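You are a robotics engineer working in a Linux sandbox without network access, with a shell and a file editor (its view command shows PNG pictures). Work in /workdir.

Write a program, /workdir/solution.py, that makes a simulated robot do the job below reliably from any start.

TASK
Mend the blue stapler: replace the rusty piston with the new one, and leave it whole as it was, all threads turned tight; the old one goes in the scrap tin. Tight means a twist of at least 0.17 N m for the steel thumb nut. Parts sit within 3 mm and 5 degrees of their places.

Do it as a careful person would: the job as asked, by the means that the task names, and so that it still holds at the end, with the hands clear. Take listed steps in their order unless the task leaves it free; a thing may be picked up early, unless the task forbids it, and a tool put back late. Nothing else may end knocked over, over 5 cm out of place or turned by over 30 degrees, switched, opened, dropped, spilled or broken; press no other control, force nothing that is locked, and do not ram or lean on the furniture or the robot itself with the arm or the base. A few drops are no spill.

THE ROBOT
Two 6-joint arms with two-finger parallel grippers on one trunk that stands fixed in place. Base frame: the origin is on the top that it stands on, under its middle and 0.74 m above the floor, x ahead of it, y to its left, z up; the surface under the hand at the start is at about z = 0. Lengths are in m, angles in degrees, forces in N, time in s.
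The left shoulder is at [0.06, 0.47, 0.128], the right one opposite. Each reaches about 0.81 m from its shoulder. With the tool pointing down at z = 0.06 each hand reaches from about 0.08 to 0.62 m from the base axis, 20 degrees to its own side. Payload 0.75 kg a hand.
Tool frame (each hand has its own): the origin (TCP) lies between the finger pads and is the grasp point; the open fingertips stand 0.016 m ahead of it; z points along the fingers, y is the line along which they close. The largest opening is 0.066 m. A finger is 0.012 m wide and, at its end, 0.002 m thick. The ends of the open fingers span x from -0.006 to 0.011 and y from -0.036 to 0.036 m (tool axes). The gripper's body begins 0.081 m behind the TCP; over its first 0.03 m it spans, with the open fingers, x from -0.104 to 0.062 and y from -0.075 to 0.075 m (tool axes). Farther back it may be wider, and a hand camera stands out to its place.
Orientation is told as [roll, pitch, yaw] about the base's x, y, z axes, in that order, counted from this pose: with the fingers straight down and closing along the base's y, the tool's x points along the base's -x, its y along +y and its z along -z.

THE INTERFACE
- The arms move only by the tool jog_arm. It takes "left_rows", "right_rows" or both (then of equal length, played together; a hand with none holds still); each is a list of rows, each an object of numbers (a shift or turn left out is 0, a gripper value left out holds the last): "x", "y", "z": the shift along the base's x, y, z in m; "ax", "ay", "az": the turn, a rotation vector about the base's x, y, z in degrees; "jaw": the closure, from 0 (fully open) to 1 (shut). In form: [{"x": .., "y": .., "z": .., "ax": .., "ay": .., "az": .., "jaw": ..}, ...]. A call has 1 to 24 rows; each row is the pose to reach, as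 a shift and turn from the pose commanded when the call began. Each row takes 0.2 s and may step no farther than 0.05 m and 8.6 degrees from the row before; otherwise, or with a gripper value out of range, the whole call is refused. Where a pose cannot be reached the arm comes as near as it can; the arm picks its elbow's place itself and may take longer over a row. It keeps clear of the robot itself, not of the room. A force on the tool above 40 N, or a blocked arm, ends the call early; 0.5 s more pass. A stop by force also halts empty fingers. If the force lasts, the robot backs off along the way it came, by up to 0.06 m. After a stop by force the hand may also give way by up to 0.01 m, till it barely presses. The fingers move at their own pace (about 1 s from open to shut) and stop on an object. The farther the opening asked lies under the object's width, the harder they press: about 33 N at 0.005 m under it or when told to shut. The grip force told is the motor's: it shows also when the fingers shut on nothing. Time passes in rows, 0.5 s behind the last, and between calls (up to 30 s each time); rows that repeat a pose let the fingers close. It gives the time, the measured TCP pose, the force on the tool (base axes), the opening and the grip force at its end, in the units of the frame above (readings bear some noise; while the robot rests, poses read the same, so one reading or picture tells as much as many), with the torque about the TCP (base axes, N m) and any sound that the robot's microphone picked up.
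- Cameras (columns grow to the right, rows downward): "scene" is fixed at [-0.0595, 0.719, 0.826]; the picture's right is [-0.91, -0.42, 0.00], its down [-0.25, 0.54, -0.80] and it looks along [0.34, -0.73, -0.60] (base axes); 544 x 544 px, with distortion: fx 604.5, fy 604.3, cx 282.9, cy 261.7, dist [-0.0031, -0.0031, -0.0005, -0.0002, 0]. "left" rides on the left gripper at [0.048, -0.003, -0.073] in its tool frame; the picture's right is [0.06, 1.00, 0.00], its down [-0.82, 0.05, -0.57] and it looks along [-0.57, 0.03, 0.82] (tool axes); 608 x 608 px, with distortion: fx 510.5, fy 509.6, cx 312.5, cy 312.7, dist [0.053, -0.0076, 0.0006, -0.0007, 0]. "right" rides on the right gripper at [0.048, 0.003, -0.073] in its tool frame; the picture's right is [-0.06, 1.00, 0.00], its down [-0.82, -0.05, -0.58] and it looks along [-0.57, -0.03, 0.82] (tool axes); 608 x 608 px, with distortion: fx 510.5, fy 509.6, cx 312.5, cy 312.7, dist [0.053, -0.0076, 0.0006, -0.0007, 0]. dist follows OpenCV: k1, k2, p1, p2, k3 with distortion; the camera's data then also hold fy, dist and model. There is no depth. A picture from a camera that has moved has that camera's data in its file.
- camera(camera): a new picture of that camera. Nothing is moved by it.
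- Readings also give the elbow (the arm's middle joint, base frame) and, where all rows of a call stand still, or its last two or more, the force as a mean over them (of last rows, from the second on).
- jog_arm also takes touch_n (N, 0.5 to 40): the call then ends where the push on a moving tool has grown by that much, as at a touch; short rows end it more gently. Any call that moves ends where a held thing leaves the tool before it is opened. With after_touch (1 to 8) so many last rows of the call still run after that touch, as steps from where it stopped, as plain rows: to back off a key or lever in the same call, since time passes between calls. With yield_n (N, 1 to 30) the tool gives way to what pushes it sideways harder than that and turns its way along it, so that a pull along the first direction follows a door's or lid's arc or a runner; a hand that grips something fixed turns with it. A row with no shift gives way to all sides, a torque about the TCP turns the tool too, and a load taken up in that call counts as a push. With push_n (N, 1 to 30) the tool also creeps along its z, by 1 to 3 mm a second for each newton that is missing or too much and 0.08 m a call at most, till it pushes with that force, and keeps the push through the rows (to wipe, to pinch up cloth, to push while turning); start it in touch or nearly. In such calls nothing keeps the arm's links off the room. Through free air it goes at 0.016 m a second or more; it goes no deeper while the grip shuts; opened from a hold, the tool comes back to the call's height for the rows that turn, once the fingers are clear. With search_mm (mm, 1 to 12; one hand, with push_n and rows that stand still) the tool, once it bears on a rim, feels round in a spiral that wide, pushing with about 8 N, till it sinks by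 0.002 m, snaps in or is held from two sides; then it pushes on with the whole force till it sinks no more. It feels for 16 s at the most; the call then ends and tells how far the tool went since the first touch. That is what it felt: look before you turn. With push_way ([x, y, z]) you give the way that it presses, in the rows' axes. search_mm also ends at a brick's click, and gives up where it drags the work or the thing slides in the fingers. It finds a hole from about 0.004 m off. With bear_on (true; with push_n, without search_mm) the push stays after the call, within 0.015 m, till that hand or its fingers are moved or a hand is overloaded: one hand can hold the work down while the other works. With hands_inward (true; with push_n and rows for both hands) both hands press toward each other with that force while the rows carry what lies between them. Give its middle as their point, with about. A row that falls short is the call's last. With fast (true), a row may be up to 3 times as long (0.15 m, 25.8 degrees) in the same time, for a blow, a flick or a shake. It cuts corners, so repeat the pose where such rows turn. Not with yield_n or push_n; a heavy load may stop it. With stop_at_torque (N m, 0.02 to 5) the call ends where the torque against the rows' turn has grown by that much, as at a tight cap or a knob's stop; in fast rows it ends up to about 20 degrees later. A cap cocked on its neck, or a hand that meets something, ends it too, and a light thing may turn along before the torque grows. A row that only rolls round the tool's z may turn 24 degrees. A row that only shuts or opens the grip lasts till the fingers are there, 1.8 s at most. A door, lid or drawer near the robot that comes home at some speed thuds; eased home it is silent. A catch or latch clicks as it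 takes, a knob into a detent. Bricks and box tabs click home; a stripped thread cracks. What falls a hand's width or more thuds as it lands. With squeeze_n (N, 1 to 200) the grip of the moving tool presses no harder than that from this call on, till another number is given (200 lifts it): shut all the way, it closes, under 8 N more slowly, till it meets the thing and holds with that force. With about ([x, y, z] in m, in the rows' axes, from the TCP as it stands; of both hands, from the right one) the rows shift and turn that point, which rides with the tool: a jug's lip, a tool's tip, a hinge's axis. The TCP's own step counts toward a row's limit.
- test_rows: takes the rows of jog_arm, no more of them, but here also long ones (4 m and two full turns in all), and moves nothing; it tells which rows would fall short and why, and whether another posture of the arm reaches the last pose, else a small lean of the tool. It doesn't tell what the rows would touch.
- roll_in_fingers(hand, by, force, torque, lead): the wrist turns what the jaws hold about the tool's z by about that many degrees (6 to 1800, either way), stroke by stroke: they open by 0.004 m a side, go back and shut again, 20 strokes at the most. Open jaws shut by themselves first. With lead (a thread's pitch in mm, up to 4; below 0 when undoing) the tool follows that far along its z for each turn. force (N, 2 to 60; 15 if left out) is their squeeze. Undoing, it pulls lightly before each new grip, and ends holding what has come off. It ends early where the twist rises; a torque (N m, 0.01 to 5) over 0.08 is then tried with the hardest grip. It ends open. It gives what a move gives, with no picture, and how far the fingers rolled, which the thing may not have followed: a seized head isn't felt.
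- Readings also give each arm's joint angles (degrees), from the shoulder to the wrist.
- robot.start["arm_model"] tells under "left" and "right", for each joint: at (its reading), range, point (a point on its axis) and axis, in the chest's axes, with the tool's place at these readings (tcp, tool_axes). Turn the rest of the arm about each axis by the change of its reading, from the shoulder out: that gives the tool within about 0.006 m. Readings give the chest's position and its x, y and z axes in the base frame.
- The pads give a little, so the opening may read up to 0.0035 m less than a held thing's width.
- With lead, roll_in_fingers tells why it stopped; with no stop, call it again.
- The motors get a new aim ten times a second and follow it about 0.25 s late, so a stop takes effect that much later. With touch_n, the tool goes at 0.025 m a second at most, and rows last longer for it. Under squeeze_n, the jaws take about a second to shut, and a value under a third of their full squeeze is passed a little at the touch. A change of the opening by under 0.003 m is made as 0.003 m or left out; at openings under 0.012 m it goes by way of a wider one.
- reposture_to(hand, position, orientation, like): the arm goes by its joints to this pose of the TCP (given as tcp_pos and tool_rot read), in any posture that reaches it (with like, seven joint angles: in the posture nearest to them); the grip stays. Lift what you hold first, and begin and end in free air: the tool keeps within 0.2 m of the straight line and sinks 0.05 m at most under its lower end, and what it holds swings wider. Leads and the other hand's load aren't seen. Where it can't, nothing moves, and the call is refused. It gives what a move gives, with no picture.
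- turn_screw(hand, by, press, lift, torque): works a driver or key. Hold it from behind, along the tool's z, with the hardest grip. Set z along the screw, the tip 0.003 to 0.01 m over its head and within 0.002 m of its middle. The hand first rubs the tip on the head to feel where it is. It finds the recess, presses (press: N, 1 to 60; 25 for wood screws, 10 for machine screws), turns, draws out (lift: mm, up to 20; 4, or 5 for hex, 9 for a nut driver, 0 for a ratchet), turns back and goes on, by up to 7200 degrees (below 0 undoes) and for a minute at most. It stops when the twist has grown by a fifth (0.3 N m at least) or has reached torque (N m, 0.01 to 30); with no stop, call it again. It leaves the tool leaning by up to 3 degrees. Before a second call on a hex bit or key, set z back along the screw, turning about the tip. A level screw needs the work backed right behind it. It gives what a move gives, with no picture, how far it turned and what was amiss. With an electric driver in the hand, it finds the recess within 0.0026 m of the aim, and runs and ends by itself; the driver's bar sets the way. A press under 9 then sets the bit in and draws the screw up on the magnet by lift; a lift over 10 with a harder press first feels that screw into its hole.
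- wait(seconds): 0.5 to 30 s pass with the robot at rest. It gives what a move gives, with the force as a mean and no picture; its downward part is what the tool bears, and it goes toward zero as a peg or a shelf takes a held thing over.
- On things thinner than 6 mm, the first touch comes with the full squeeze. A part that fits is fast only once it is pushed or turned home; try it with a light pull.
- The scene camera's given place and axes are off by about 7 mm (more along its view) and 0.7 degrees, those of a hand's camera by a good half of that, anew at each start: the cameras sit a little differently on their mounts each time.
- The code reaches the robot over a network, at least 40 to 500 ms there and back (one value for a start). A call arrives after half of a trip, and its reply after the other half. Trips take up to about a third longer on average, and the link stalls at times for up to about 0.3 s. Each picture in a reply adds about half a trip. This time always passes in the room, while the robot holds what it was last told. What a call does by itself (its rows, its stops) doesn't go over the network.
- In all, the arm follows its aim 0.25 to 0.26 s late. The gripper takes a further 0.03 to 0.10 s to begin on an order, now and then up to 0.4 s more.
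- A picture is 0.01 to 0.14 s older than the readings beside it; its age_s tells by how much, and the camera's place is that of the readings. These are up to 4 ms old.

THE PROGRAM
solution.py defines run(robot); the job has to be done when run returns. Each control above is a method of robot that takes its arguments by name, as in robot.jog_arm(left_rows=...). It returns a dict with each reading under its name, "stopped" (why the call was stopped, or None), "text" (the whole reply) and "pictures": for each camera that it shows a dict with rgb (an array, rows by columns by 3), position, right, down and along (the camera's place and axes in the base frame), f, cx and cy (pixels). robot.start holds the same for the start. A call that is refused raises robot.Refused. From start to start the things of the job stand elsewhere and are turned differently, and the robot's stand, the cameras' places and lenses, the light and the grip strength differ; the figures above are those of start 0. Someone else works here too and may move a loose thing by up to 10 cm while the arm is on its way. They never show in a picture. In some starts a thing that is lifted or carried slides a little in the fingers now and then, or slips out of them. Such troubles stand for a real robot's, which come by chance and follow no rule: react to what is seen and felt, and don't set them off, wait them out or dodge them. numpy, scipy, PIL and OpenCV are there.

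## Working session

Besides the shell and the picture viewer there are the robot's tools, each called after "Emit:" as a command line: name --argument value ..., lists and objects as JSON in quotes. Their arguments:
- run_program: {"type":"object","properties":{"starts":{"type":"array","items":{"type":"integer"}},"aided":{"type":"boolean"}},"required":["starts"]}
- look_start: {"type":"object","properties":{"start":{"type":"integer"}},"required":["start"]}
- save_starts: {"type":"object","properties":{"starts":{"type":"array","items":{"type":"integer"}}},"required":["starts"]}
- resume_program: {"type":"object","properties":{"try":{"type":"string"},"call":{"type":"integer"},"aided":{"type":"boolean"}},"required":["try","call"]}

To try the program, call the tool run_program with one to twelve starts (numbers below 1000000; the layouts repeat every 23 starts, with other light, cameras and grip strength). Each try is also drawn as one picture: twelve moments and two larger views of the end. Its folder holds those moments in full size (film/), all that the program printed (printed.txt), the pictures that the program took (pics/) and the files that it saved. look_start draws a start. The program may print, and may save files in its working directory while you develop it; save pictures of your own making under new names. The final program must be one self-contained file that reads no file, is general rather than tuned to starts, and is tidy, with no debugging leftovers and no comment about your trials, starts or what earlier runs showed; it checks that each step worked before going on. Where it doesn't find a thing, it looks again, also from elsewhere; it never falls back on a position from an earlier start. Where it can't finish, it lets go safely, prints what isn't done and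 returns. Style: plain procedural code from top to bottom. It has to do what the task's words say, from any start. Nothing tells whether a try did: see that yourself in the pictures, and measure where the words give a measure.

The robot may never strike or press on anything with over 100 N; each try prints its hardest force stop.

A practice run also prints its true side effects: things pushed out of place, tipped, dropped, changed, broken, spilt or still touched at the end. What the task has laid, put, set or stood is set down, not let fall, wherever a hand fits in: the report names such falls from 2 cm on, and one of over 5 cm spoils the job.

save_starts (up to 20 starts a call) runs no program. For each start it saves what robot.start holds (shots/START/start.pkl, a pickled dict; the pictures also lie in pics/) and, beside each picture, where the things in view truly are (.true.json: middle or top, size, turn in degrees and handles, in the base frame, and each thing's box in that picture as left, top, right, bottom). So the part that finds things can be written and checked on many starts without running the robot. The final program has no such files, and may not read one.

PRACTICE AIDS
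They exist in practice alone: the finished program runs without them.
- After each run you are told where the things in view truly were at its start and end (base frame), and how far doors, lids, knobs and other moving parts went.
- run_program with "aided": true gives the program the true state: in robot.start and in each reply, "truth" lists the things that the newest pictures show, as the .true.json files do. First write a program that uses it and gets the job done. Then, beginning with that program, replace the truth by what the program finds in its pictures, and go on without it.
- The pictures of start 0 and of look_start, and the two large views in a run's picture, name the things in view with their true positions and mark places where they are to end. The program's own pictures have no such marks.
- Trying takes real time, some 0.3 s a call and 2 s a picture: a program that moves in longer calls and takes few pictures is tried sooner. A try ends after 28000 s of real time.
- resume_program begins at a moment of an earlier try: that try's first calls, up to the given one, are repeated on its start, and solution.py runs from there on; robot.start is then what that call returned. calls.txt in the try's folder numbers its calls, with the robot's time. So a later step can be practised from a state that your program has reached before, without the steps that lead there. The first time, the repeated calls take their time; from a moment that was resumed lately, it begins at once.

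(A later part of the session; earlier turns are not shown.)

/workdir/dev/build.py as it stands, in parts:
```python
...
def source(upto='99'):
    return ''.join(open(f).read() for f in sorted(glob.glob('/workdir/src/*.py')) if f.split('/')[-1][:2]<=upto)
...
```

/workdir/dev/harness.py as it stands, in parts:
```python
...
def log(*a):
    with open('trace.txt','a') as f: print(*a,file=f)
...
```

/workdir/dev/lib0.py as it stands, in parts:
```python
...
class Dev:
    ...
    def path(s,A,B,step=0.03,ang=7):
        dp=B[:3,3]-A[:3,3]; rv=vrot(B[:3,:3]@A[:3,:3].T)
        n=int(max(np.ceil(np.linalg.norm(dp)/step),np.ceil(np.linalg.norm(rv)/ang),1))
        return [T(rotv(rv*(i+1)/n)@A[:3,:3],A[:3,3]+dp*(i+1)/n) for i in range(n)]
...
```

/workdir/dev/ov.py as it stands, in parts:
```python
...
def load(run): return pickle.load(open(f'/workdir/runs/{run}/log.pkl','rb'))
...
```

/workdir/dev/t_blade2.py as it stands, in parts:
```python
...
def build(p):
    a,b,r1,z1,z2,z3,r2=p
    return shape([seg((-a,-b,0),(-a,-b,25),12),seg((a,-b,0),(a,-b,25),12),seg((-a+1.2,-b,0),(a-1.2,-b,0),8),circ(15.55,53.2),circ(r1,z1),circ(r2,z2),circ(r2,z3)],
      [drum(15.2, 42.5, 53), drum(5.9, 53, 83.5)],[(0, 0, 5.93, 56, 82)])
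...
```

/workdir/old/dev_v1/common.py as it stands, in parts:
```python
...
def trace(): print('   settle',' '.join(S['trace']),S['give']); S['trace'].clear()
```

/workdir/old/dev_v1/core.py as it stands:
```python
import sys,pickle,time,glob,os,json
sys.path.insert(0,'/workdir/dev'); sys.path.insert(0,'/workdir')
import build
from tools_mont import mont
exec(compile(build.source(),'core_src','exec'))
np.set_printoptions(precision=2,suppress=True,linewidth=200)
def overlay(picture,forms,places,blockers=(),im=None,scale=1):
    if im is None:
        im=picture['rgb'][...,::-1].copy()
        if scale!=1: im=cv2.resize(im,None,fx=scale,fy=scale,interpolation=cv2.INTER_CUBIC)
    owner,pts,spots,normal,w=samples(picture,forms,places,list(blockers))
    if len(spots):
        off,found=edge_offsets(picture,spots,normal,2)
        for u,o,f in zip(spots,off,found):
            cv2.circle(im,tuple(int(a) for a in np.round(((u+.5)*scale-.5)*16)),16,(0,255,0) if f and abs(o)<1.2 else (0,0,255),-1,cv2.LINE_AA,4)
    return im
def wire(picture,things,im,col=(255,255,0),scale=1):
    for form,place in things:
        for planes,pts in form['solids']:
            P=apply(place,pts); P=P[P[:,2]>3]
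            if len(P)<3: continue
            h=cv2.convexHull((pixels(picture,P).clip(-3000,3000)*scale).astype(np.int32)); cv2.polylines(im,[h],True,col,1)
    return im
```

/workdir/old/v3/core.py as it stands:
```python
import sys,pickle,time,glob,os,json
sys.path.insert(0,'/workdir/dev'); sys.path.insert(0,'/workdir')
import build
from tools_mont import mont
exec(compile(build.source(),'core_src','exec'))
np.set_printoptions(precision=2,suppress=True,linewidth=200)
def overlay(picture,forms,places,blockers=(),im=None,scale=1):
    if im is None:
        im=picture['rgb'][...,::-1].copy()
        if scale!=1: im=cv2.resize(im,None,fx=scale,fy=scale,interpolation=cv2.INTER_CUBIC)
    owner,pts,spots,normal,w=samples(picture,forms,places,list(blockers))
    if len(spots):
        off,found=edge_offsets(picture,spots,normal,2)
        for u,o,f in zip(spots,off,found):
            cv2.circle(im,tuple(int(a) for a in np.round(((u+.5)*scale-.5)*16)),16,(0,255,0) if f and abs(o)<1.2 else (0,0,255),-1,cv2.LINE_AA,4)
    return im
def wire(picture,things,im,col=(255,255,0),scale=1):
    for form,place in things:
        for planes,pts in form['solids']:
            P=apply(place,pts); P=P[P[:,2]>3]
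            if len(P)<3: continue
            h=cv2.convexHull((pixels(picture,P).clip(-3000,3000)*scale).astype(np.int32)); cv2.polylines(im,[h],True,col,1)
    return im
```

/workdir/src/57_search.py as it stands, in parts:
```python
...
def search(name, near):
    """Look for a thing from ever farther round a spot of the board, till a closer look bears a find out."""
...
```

View /workdir/runs/036_start128/film.png

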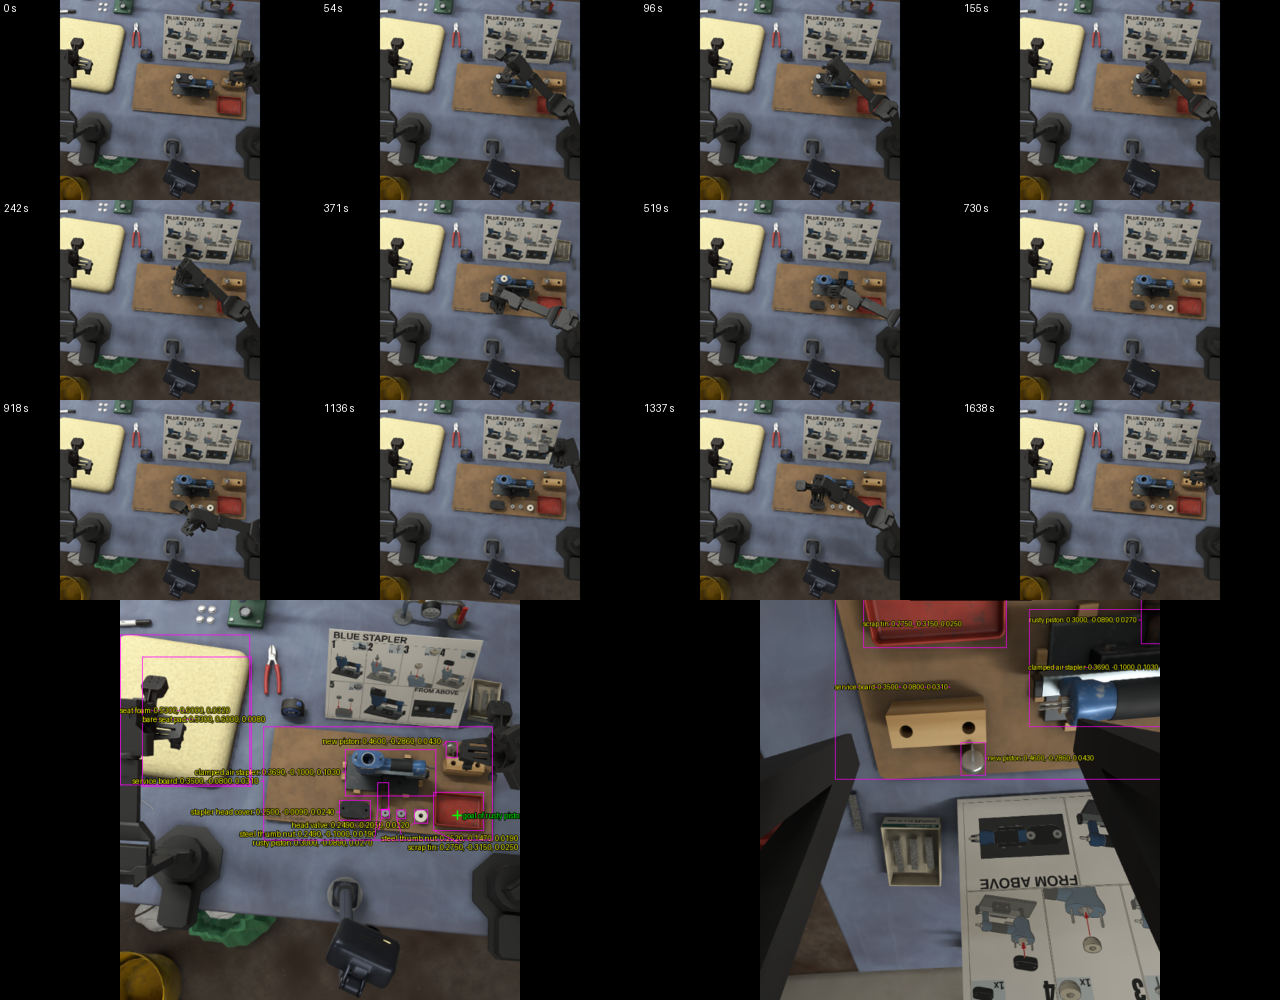

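```bash
cd /workdir/runs; sed -n '/SABOTAGE/,$p' 036_start128/trace.txt | grep -v "^#[0-9]* t[0-9]* *fit " | cut -c1-230 | head -50; echo; sed -n '/SABOTAGE/,$p' 036_start125/trace.txt | grep -v "^#[0-9]* t[0-9]* *fit " | cut -c1-230 | head -70
```

```text
#255 t428   SABOTAGE ('old piston', 'off') [(0, 0, 80), (-60, -60, 0)]
CHECKPOINT sab255 255
#255 t428   Mishap: dropped on purpose.
#255 t428   > let_go 
#256 t430   < let_go   tips [-62.1 -61.5 271.7] lean [ 0.3 11.1] w 24.0 F [-3.1, -4.4, -4.5]
#256 t430   > set_in_order old piston
#256 t430    > search old piston 
#259 t433     finds old piston [-64. -62.   0.] 150 1 board [ 13.9 -83.   81.5] tilt 108 axis 175 base-mid [ 341. -107.   66.];
      T y piston [300 -89  27] y-93.0 t87;
#263 t444     finds old piston [-38. -79.  65.] 24 2 board [ 14.8 -91.6  81.5] tilt 108 axis -179 base-mid [ 342. -120.   66.]; board [ 14.8 -78.8  81.5] tilt 108 axis -180 base-mid [ 342. -107.   66.];
      T y piston [300 -89  27] y-93.0 t87;
#263 t444    < search old piston   tips [ -74.6 -166.4  211.2] lean [0.4 0.5] w 65.8 F [0.2, 0.6, 0.8]
#263 t444    > odd_grip old piston
#263 t444    < odd_grip old piston  tips [ -74.6 -166.4  211.2] lean [0.4 0.5] w 65.8 F [0.2, 0.6, 0.8]
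#263 t444    > come_to old piston 
#268 t455     still old piston False [-6.4  2.5  0.   0.  -0.  -1.7] 0.26/64 [-6.2  1.7  3.   0.7 -4.  -2.1] 0.33/66 
      T y piston [300 -89  27] y-93.0 t87;
#268 t455   Mishap: the old piston is not where it was.
#268 t455   > let_go 
#269 t457   < let_go   tips [-57.7 -89.6  94.1] lean [13.   0.5] w 36.2 F [0.5, 1.3, 1.9]
#269 t457   > set_in_order old piston
#269 t457    > search old piston 
#274 t464     finds old piston [-59. -90.   0.] 150 2 board [-106.6  -70.3   43.6] tilt 108 axis 12 base-mid [301. -88.  28.]; board [-17.5 -71.6  43.6] tilt 108 axis 166 base-mid [311. -88.  28.];
      T y piston [300 -89  27] y-93.0 t87;
#278 t475     finds old piston [-56. -59.  27.] 24 0
      T y piston [300 -89  27] y-93.0 t87;
#282 t484     finds old piston [  -7. -140.    0.] 150 1 board [-16.7 -64.6  43.6] tilt 108 axis 175 base-mid [311. -88.  28.];
      T y piston [300 -89  27] y-93.0 t87;
#285 t494     finds old piston [-113. -140.    0.] 150 1 board [ 11.8 -90.8  81.6] tilt 108 axis 177 base-mid [ 339. -116.   66.];
      T y piston [300 -89  27] y-93.0 t87;
#289 t505     finds old piston [-40. -88.  65.] 24 2 board [ 14.7 -92.6  81.5] tilt 108 axis -179 base-mid [ 342. -121.   66.]; board [ 14.7 -79.6  81.5] tilt 108 axis -179 base-mid [ 342. -108.   66.];
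      T y piston [300 -89  27] y-93.0 t87;
#289 t505    < search old piston   tips [ -76.3 -173.4  209.4] lean [0.5 0.5] w 65.9 F [0.9, 0.9, 2.1]
#289 t505    > odd_grip old piston
#289 t505    < odd_grip old piston  tips [ -76.3 -173.4  209.4] lean [0.5 0.5] w 65.9 F [0.9, 0.9, 2.1]
#289 t505    > come_to old piston 
#294 t517     still old piston False [-5.6  0.4 -0.   0.   0.  -0.4] 0.34/63 [-6.5  0.5  3.6 -0.1 -5.3  0.5] 0.36/63 
      T y piston [300 -89  27] y-93.0 t87;
#294 t517   Mishap: the old piston is not where it was.
#294 t517   > let_go 
#295 t519   < let_go   tips [-58.4 -93.1  92.7] lean [13.   0.6] w 36.2 F [0.8, 1.7, 2.4]
#295 t519   > set_in_order old piston
#295 t519    > search old piston 
#300 t526     finds old piston [-59. -94.   0.] 150 1 board [-106.6  -69.9   43.6] tilt 108 axis 12 base-mid [301. -88.  28.];
      T y piston [300 -89  27] y-93.0 t87;
#304 t537     finds old piston [-56. -59.  27.] 24 0
      T y piston [300 -89  27] y-93.0 t87;
#308 t545     finds old piston [  -7. -140.    0.] 150 1 board [-16.6 -64.5  43.6] tilt 108 axis 175 base-mid [311. -88.  28.];
      T y piston [300 -89  27] y-93.0 t87;
#311 t556     finds old piston [-113. -140.    0.] 150 2 board [-18.5 -68.8  43.5] tilt 108 axis 170 base-mid [310. -88.  28.]; board [ 12.7 -92.8  81.6] tilt 108 axis 173 base-mid [ 341. -115.   66.];

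#252 t381   SABOTAGE ('old piston', 'off') [(0, 0, 80), (-100, 0, 0), (-15, 90, -120)]
CHECKPOINT sab252 252
#252 t381   Mishap: dropped on purpose.
#252 t381   > let_go 
#253 t382   < let_go   tips [-113.    93.3  153. ] lean [0.1 2.4] w 24.0 F [0.2, 1.6, 0.4]
#253 t382   > set_in_order old piston
#253 t382    > search old piston 
#257 t387     finds old piston [-114.   92.    0.] 150 3 board [-92.2  94.7  43.6] tilt 108 axis -2 base-mid [262.  66.  28.]; board [-92.5  93.6  43.7] tilt 108 axis -1 base-mid [261.  66.  28.];
      T y piston [268  64  30] y-90.0 t108;
#261 t397     finds old piston [-40.  93.  27.] 24 2 board [-92.1  95.   43.6] tilt 108 axis -2 base-mid [262.  66.  28.]; board [-92.2  94.5  43.7] tilt 108 axis -2 base-mid [262.  66.  28.];
      T y piston [268  64  30] y-90.0 t108;
#261 t397    < search old piston   tips [-67.9  28.6 170.2] lean [-0.  -0.1] w 65.9 F [4.1, 7.8, 1.9]
#261 t397    > odd_grip old piston
#261 t397   Giving up: the old piston lies where the hand cannot take it.
CHECKPOINT n261 261
#261 t397  > achieve put_on new piston
#261 t397   > set_in_order new piston
#261 t397   < set_in_order new piston  tips [-67.9  28.6 170.2] lean [-0.  -0.1] w 65.9 F [4.1, 7.8, 1.9]
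#261 t397   > come_to new piston 
#266 t409    still new piston True [ 0.1  0.2 -0.  -0.1  0.2  0.6] 0.66/70 board [  41.8 -256.5   19.9] tilt 3 axis -130 base-mid [ 357. -285.   62.]
      T w piston [ 360 -289   62] y-90.0 t0;
#269 t412    still new piston True [ 0.1 -0.1  0.  -0.1  0.2  0.4] 0.65/89 board [  41.6 -256.8   19.9] tilt 3 axis -128 base-mid [ 357. -285.   62.]
      T w piston [ 360 -289   62] y-90.0 t0;
#271 t415    settled in 2 err [-0.3  0.5  0.9] give [-0.1 -1.  -0.5  0.1  0.1 -0.1]
#271 t415   < come_to new piston   tips [  39.7 -256.6   92.8] lean [ 1.3 19.6] w 22.2 F [-3.1, -1.1, -0.3]
#272 t416   shut new piston 200  tips [  39.9 -256.7   92.8] lean [ 1.3 19.5] w 10.6 F [-3.1, -0.6, -0.2]
#278 t425   SABOTAGE ('new piston', 'on') [(0, 0, 55), (-35, 0, 0), (0, 0, -20)]
CHECKPOINT sab278 278
#278 t425   Mishap: dropped on purpose.
#278 t425   > let_go 
#279 t426   < let_go   tips [   8.2 -259.1  161. ] lean [ 2.7 19.6] w 24.0 F [0.2, 1.0, -1.7]
#279 t426   > set_in_order new piston
#279 t426    > search new piston 
#283 t430     finds new piston [   8. -260.    0.] 150 0
      T w piston [ 299 -291   33] y-90.0 t67;
#286 t440     finds new piston [  -7. -260.    0.] 150 1 board [ -74.6 -258.2   43.6] tilt 108 axis -2 base-mid [ 283. -286.   28.];
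      T w piston [ 299 -291   33] y-90.0 t67;
#290 t451     finds new piston [ -23. -260.   27.] 24 0
      T w piston [ 299 -291   33] y-90.0 t67;
#294 t459     finds new piston [ 100. -260.    0.] 150 0
      T w piston [ 299 -291   33] y-90.0 t67;
#297 t468     finds new piston [  -7. -380.    0.] 150 3 board [-174.7 -322.    47.5] tilt 108 axis 2 base-mid [ 184. -348.   32.]; board [ -65.7 -233.    43.6] tilt 108 axis -23 base-mid [ 289. -275.   28.];
      T w piston [ 299 -291   33] y-90.0 t67;
#301 t478     finds new piston [-123. -320.   31.] 24 0
      T w piston [ 299 -291   33] y-90.0 t67;
#305 t486     finds new piston [  -7. -140.    0.] 150 0
      T w piston [ 299 -291   33] y-90.0 t67;
#308 t496     finds new piston [-113. -260.    0.] 150 2 board [ -71.6 -257.6   43.6] tilt 108 axis 1 base-mid [ 286. -284.   28.]; board [  26.1 -270.9   43.6] tilt 108 axis 163 base-mid [ 305. -285.   28.];
      T w piston [ 299 -291   33] y-90.0 t67;
#311 t507     finds new piston [ 100. -380.    0.] 150 3 board [ -73.7 -251.4   43.6] tilt 108 axis -6 base-mid [ 284. -283.   28.]; board [ -74.5 -267.5   43.6] tilt 108 axis -2 base-mid [ 283. -296.   28.];
      T w piston [ 299 -291   33] y-90.0 t67;
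#314 t516     finds new piston [ 100. -140.    0.] 150 0
      T w piston [ 299 -291   33] y-90.0 t67;
#317 t526     finds new piston [-113. -380.    0.] 150 2 board [ -71.7 -253.7   43.5] tilt 108 axis -1 base-mid [ 286. -282.   28.]; board [ -67.  -241.7   43.6] tilt 108 axis -18 base-mid [ 288. -282.   28.];
      T w piston [ 299 -291   33] y-90.0 t67;
#320 t534     finds new piston [-113. -140.    0.] 150 1 board [ -71.9 -261.1   43.5] tilt 108 axis 1 base-mid [ 286. -287.   28.];
      T w piston [ 299 -291   33] y-90.0 t67;
#323 t545     finds new piston [-220. -260.    0.] 150 0
      T w piston [ 299 -291   33] y-90.0 t67;
#326 t555     finds new piston [ -7. -20.   0.] 150 0
      T w piston [ 299 -291   33] y-90.0 t67;
#329 t564     finds new piston [100. -20.   0.] 150 0
      T w piston [ 299 -291   33] y-90.0 t67;
#332 t574     finds new piston [-220. -380.    0.] 150 0
      T w piston [ 299 -291   33] y-90.0 t67;
#335 t582     finds new piston [-220. -140.    0.] 150 0
      T w piston [ 299 -291   33] y-90.0 t67;
#338 t591     finds new piston [-113.  -20.    0.] 150 0
      T w piston [ 299 -291   33] y-90.0 t67;
#341 t600     finds new piston [-220.  -20.    0.] 150 0
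```

```bash
cd /workdir/runs; grep -H -i "Mishap\|Giving" */printed.txt | grep -v purpose | grep -v "^03[3-6]" | cut -c1-150 | head -60; ls -d 0[2-3]* | tr '\n' ' '
```

```text
029_start101/printed.txt:core.Mishap: the far nut is not where it was
030_start101/printed.txt:#596 Mishap: the far nut is not where it was.
030_start101/printed.txt:core.Mishap: the arm was stopped on its way
031_start113/printed.txt:#384 Mishap: the far nut did not go into its seat.
031_start113/printed.txt:#508 Mishap: the near nut is not where it was.
031_start114/printed.txt:#507 Mishap: the far nut did not come down tight.
032_start116/printed.txt:Mishap: the cover slipped out of the fingers.
032_start116/printed.txt:Mishap: the near nut slipped out of the fingers.
020_start0 021_start0 022_start0 023_start0 024_start13 024_start5 025_start13 025_start5 026_start101 026_start102 026_start103 026_start104 026_start105 026_start106 026_start107 026_start108 026_start109 026_start110 026_start111 026_start112 027_start101 028_start101 029_start101 030_start101 031_start113 031_start114 032_start115 032_start116 033_start101 034_start117 034_start118 034_start119 034_start120 035_start121 035_start122 035_start123 035_start124 036_start125 036_start126 036_start127 036_start128 
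```

```bash
cd /workdir/runs; grep -l "left the tool" */calls.txt */trace.txt */printed.txt 2>/dev/null | tr '\n' ' '; echo; grep -H -i "slip\|left the" 0*/printed.txt | cut -c1-170 | head -30; python3 - <<'E'
import glob,pickle
for f in sorted(glob.glob('/workdir/runs/0*/log.pkl')):
    try: L=pickle.load(open(f,'rb'))
    except Exception as e: continue
    print(f.split('/')[-2],type(L),len(L)); break
E
grep -n "def dump" -A14 /workdir/dev/harness.py
```

```text
010_start0/printed.txt 013_start0/printed.txt 015_start0/printed.txt 015_start13/printed.txt 016_start13/printed.txt 025_start13/printed.txt 026_start107/printed.txt 
010_start0/printed.txt:   ! 100 jog_arm 110.8 ['stopped in row 1 (right hand): the held thing left the tool; the commanded pose is now the measured one']
013_start0/printed.txt:   ! 68 jog_arm 79.3 ['stopped in row 1 (right hand): the held thing left the tool; the commanded pose is now the measured one']
015_start0/printed.txt:   ! 100 jog_arm 84.8 ['stopped in row 6 (right hand): the held thing left the tool; the commanded pose is now the measured one']
015_start0/printed.txt:   ! 127 jog_arm 123.8 ['stopped in row 8 (right hand): the held thing left the tool; the commanded pose is now the measured one']
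015_start13/printed.txt:   ! 97 jog_arm 89.6 ['stopped in row 12 (right hand): the held thing left the tool; the commanded pose is now the measured one']
015_start13/printed.txt:   ! 114 jog_arm 115.9 ['stopped in row 15 (right hand): the held thing left the tool; the commanded pose is now the measured one']
016_start13/printed.txt:   ! 225 jog_arm 267.2 ['stopped in row 1 (right hand): the held thing left the tool; the commanded pose is now the measured one']
025_start13/printed.txt:   ! 442 jog_arm 613.6 ['stopped in row 5 (right hand): the held thing left the tool; the commanded pose is now the measured one']
025_start13/printed.txt:core.Astray: the near nut slipped out of the fingers
026_start107/printed.txt:   ! 312 jog_arm 534.5 ['stopped in row 6 (right hand): the held thing left the tool; the commanded pose is now the measured one']
026_start107/printed.txt:#312 t534  ASTRAY the cover slipped out of the fingers tips [-119.3   22.9  189.6] lean [-0.8 -2. ] w 10.6 F [-1.1, -1.6, -0.6]
026_start107/printed.txt:core.Astray: the cover slipped out of the fingers
032_start116/printed.txt:Mishap: the cover slipped out of the fingers.
032_start116/printed.txt:Mishap: the near nut slipped out of the fingers.
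003_start0 <class 'list'> 13
28:def dump(): pickle.dump(LOG,open('log.pkl','wb')); pickle.dump(CALLS,open('calls.pkl','wb'))
29-def tell(tag=''):
30-    r=S['robot'].last; h=core.inverse(core.stapler())@core.hand()
31-    log(tag,'#%d t%.0f'%(S['robot'].n,r['clock']),'p',h[:3,3].round(1),'tilt',np.degrees(h[:2,2]).round(1),'yaw %.1f'%core.wrapped(core.heading(h)+180),'w %.1f g %.1f'%(S['width'],r['right_gripper_force']),'F',r['right_force'],'M',r['right_ft_torque'],'lead',(S['aim']-S['q']).round(2),'q',S['q'].round(1))
32-def truths(*names):
33-    log('      T',*['%s %s y%s t%s;'%(o['name'][-8:],np.round(1000*np.array(o['centre'])).astype(int),o.get('yaw'),o.get('tilt')) for o in S['robot'].truth or [] if 'centre' in o and any(n in o['name'] for n in names)])
34-def restore_log(robot,run,n):
35-    e=[e for e in pickle.load(open(f'/workdir/runs/{run}/log.pkl','rb')) if e['n']==n][0]
36-    S.update(e['S']); S['robot']=Logged(robot,n); S['robot'].last=e['r']
```

```bash
cd /workdir; cp -r src old/v5_src; python3 - <<'E'
import ast,sys,re
sys.path.insert(0,'dev'); import build
src=build.source(); tree=ast.parse(src)
loads=[n.id for n in ast.walk(tree) if isinstance(n,ast.Name) and isinstance(n.ctx,ast.Load)]
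for n in tree.body:
    if isinstance(n,ast.FunctionDef):
        if n.name not in loads: print('unused function',n.name)
        used={m.id for m in ast.walk(n) if isinstance(m,ast.Name) and isinstance(m.ctx,ast.Load)}
        for a in n.args.args:
            if a.arg not in used: print('unused arg',n.name,a.arg)
        for m in ast.walk(n):
            if isinstance(m,ast.Name) and isinstance(m.ctx,ast.Store) and m.id not in used and m.id!='_': print('unused local',n.name,m.id)
    elif isinstance(n,ast.Assign):
        for m in ast.walk(n.targets[0]):
            if isinstance(m,ast.Name) and m.id not in loads: print('unused global',m.id)
print('no doc:',[n.name for n in tree.body if isinstance(n,ast.FunctionDef) and not ast.get_docstring(n)])
print('long lines',[(i+1,len(l)) for i,l in enumerate(src.split('\n')) if len(l)>120])
print(sorted(set(re.findall(r'S\["([a-z ]+)"\]',src))))
E
grep "roll 3 \|roll 330\|tighten" runs/031_start113/trace.txt | cut -c1-110 | tail -32
```

```text
unused arg let_go name
unused arg withdraw name
unused function run
no doc: ['turn', 'turn_of', 'pose', 'small', 'flat', 'inverse', 'apply', 'shifted', 'unit', 'heading', 'tilt', 'wrapped', 'outline', 'rim', 'oblong', 'rounded', 'prism', 'drum', 'camera_pose', 'inside', 'read_at', 'learn_arm', 'board', 'stapler', 'commanded', 'jaws', 'pause', 'allowed', 'tips', 'within', 'drift', 'fit_fingers', 'finger_points', 'corners_of', 'over_stapler', 'where', 'put_away', 'unscrew', 'screw_on', 'look_round', 'take_off', 'put_on', 'withdraw', 'run']
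long lines [(155, 124), (172, 121), (217, 123), (573, 121), (1120, 121), (1400, 123)]
['aim', 'axes', 'give', 'held', 'in hand', 'limits', 'lying', 'mount', 'on', 'pivots', 'q', 'rest', 'robot', 'seen', 'seen from', 'spread', 'tool', 'twist', 'unsure', 'width', 'x']
#464 t684     roll 3 q6 -4.8 lead 0.64 twist 0.01 tips [ -0.4  32.9 186.4] lean [1.6 3. ] w 23.5 F [0.4, 1.3, 
#465 t685     roll 3 q6 -1.8 lead 0.63 twist 0.03 tips [ -0.6  32.7 186.4] lean [1.6 2.8] w 23.5 F [-4.0, -8.4
#471 t691     roll 3 q6 -17.2 lead 0.21 twist 0.03 tips [ -0.   33.5 184.9] lean [1.6 2.7] w 23.5 F [-2.0, -6.
#472 t692     roll 3 q6 -14.3 lead 0.32 twist 0.06 tips [ -0.   33.6 185. ] lean [1.7 2.7] w 23.5 F [-1.6, -2.
#473 t693     roll 3 q6 -11.3 lead 0.32 twist 0.05 tips [ -0.1  33.6 185. ] lean [1.7 2.7] w 23.5 F [0.2, 0.2,
#474 t694     roll 3 q6 -8.2 lead 0.22 twist 0.06 tips [ -0.2  33.5 184.9] lean [1.7 2.6] w 23.5 F [-2.7, -4.4
#475 t695     roll 3 q6 -5.3 lead 0.35 twist 0.03 tips [ -0.2  33.5 184.9] lean [1.6 2.7] w 23.5 F [-1.5, -4.6
#476 t696     roll 3 q6 -2.4 lead 0.46 twist 0.05 tips [ -0.2  33.6 185. ] lean [1.6 2.7] w 23.5 F [-1.3, -2.1
#482 t701     roll 3 q6 -17.3 lead 0.45 twist 0.00 tips [ -0.3  32.9 185.7] lean [1.7 2.8] w 23.5 F [-0.5, -1.
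#483 t702     roll 3 q6 -14.4 lead 0.55 twist 0.05 tips [ -0.4  32.9 185.7] lean [1.8 2.8] w 23.5 F [1.9, 0.3,
#484 t703     roll 3 q6 -11.5 lead 0.64 twist 0.08 tips [ -0.4  33.  185.7] lean [1.9 2.9] w 23.5 F [4.7, 7.6,
#485 t704     roll 3 q6 -8.7 lead 0.84 twist 0.15 tips [ -0.5  32.9 185.7] lean [1.9 2.8] w 23.5 F [-0.4, 1.2,
#486 t705     roll 3 q6 -5.8 lead 0.92 twist 0.20 tips [ -0.6  33.  185.7] lean [1.8 2.6] w 23.5 F [1.4, 1.7, 
#487 t706     roll 3 q6 -3.0 lead 1.16 twist 0.20 tips [ -0.6  33.  185.7] lean [1.9 2.8] w 23.5 F [4.9, 8.1, 
#494 t712     roll 3 q6 -18.0 lead 1.08 twist 0.24 tips [ -0.4  33.5 186.9] lean [1.8 2.8] w 23.8 F [-2.6, -5.
#495 t713     roll 3 q6 -15.1 lead 1.21 twist 0.24 tips [ -0.3  33.6 186.9] lean [1.7 2.8] w 23.8 F [2.1, 1.8,
#496 t714     roll 3 q6 -12.2 lead 1.25 twist 0.20 tips [ -0.4  33.6 186.9] lean [1.7 2.9] w 23.8 F [-1.0, 0.0
#497 t715     roll 3 q6 -8.9 lead 0.93 twist 0.17 tips [ -0.5  33.6 186.8] lean [1.8 2.8] w 23.8 F [2.1, 2.1, 
#498 t716     roll 3 q6 -5.9 lead 0.93 twist 0.18 tips [ -0.7  33.4 186.7] lean [1.8 2.7] w 23.5 F [-2.6, -4.9
#499 t717     roll 3 q6 -3.2 lead 1.25 twist 0.23 tips [ -0.7  33.4 186.8] lean [1.8 2.8] w 23.5 F [1.1, -1.3,
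#500 t718    < tighten far nut True tips [ -0.6  33.4 186.8] lean [1.8 2.7] w 34.3 F [1.2, 1.6, 0.0]
#562 t810    roll 330 q6 164.3 lead 0.64 twist -0.02 tips [ -0.8 -34.9 189.5] lean [-0.2 -0.4] w 23.8 F [-1.5,
#569 t822    roll 330 q6 164.4 lead 0.63 twist 0.03 tips [ -0.7 -34.5 190.3] lean [-0.5 -0.3] w 24.1 F [-2.0, 
#575 t834    roll 330 q6 164.6 lead 0.78 twist 0.04 tips [ -1.4 -35.2 188.3] lean [-0.5 -0.5] w 23.8 F [1.3, 0
#583 t848    roll 330 q6 164.6 lead 0.72 twist 0.03 tips [ -1.2 -34.2 188.5] lean [-0.2 -0. ] w 23.8 F [-2.9, 
#589 t859    roll 330 q6 164.8 lead 0.51 twist 0.01 tips [ -1.1 -34.  186.8] lean [-0.1 -0.1] w 24.1 F [-0.4, 
#595 t871    roll 330 q6 164.5 lead 0.91 twist 0.06 tips [ -1.4 -34.2 185.5] lean [-0.4 -0.3] w 23.8 F [1.3, 1
#602 t883    roll 330 q6 49.6 lead 0.00 twist -0.11 tips [ -7.1 -35.4 185.4] lean [-1.3 -0.8] w 23.5 F [-6.7, 
#602 t883    > tighten near nut
#611 t892     roll 3 q6 -18.0 lead 1.21 twist 0.29 tips [ -1.1 -35.2 186.2] lean [-0.2  0.2] w 23.5 F [2.8, 3.
#612 t893     roll 3 q6 -15.1 lead 1.31 twist 0.31 tips [ -1.3 -35.4 186.1] lean [-0.2  0.1] w 23.5 F [-0.9, -
#613 t894    < tighten near nut True tips [ -1.5 -35.6 186.2] lean [-0.2  0.1] w 34.3 F [-1.4, -3.0, -1.2]
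```

```bash
cd /workdir/runs; python3 - <<'E'
import re,glob
for f in sorted(glob.glob('02[4-9]*/trace.txt')+glob.glob('03*/trace.txt')):
    cur=None
    for l in open(f):
        if '> tighten' in l: cur=[]
        elif cur is not None and 'shut' in l: cur.append('|')
        elif cur is not None and re.search(r'roll \d ',l): cur.append('%d'%round(100*float(re.search(r'twist (\S+)',l).group(1))))
        elif '< tighten' in l: print(f[:12],l.split('tighten')[1][:10],' '.join(cur)); cur=None
E
```

```text
031_start113  far nut T | 4 6 4 1 1 3 | 3 6 5 6 3 5 | 0 5 8 15 20 20 | 24 24 20 17 18 23
031_start113  near nut  | 29 31
031_start114  far nut F | 5 5 0 5 2 0 | 5 2 4 8 4 6 | 2 4 1 3 5 4 | 3 5 6 1 3 9
031_start114  far nut T | 7 12 15 19 21 25 | 10 22 25 27 30 36
031_start114  near nut  | 25 23 17 16 22 28 | 29 25 22 19 21 33 | 31 27 22 15 24 26 | 33 29
034_start117  far nut T | 26 26 31 25 12 24 | 30 34
034_start117  near nut  | 30 33
034_start118  far nut T | 24 28 33 39
034_start118  near nut  | 27 24 17 20 24 31 | 31 25 22 20 18 20 | 32 26 27 20 17 16 | 34 31
034_start119  far nut T | 24 28 35 36
034_start119  near nut  | 25 27 37 40
034_start120  far nut T | 28 20 16 11 23 25 | 27 23 20 12 20 24 | 23 25 21 17 13 25 | 30 27 25 15 17 17
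034_start120  near nut  | 31 36
```

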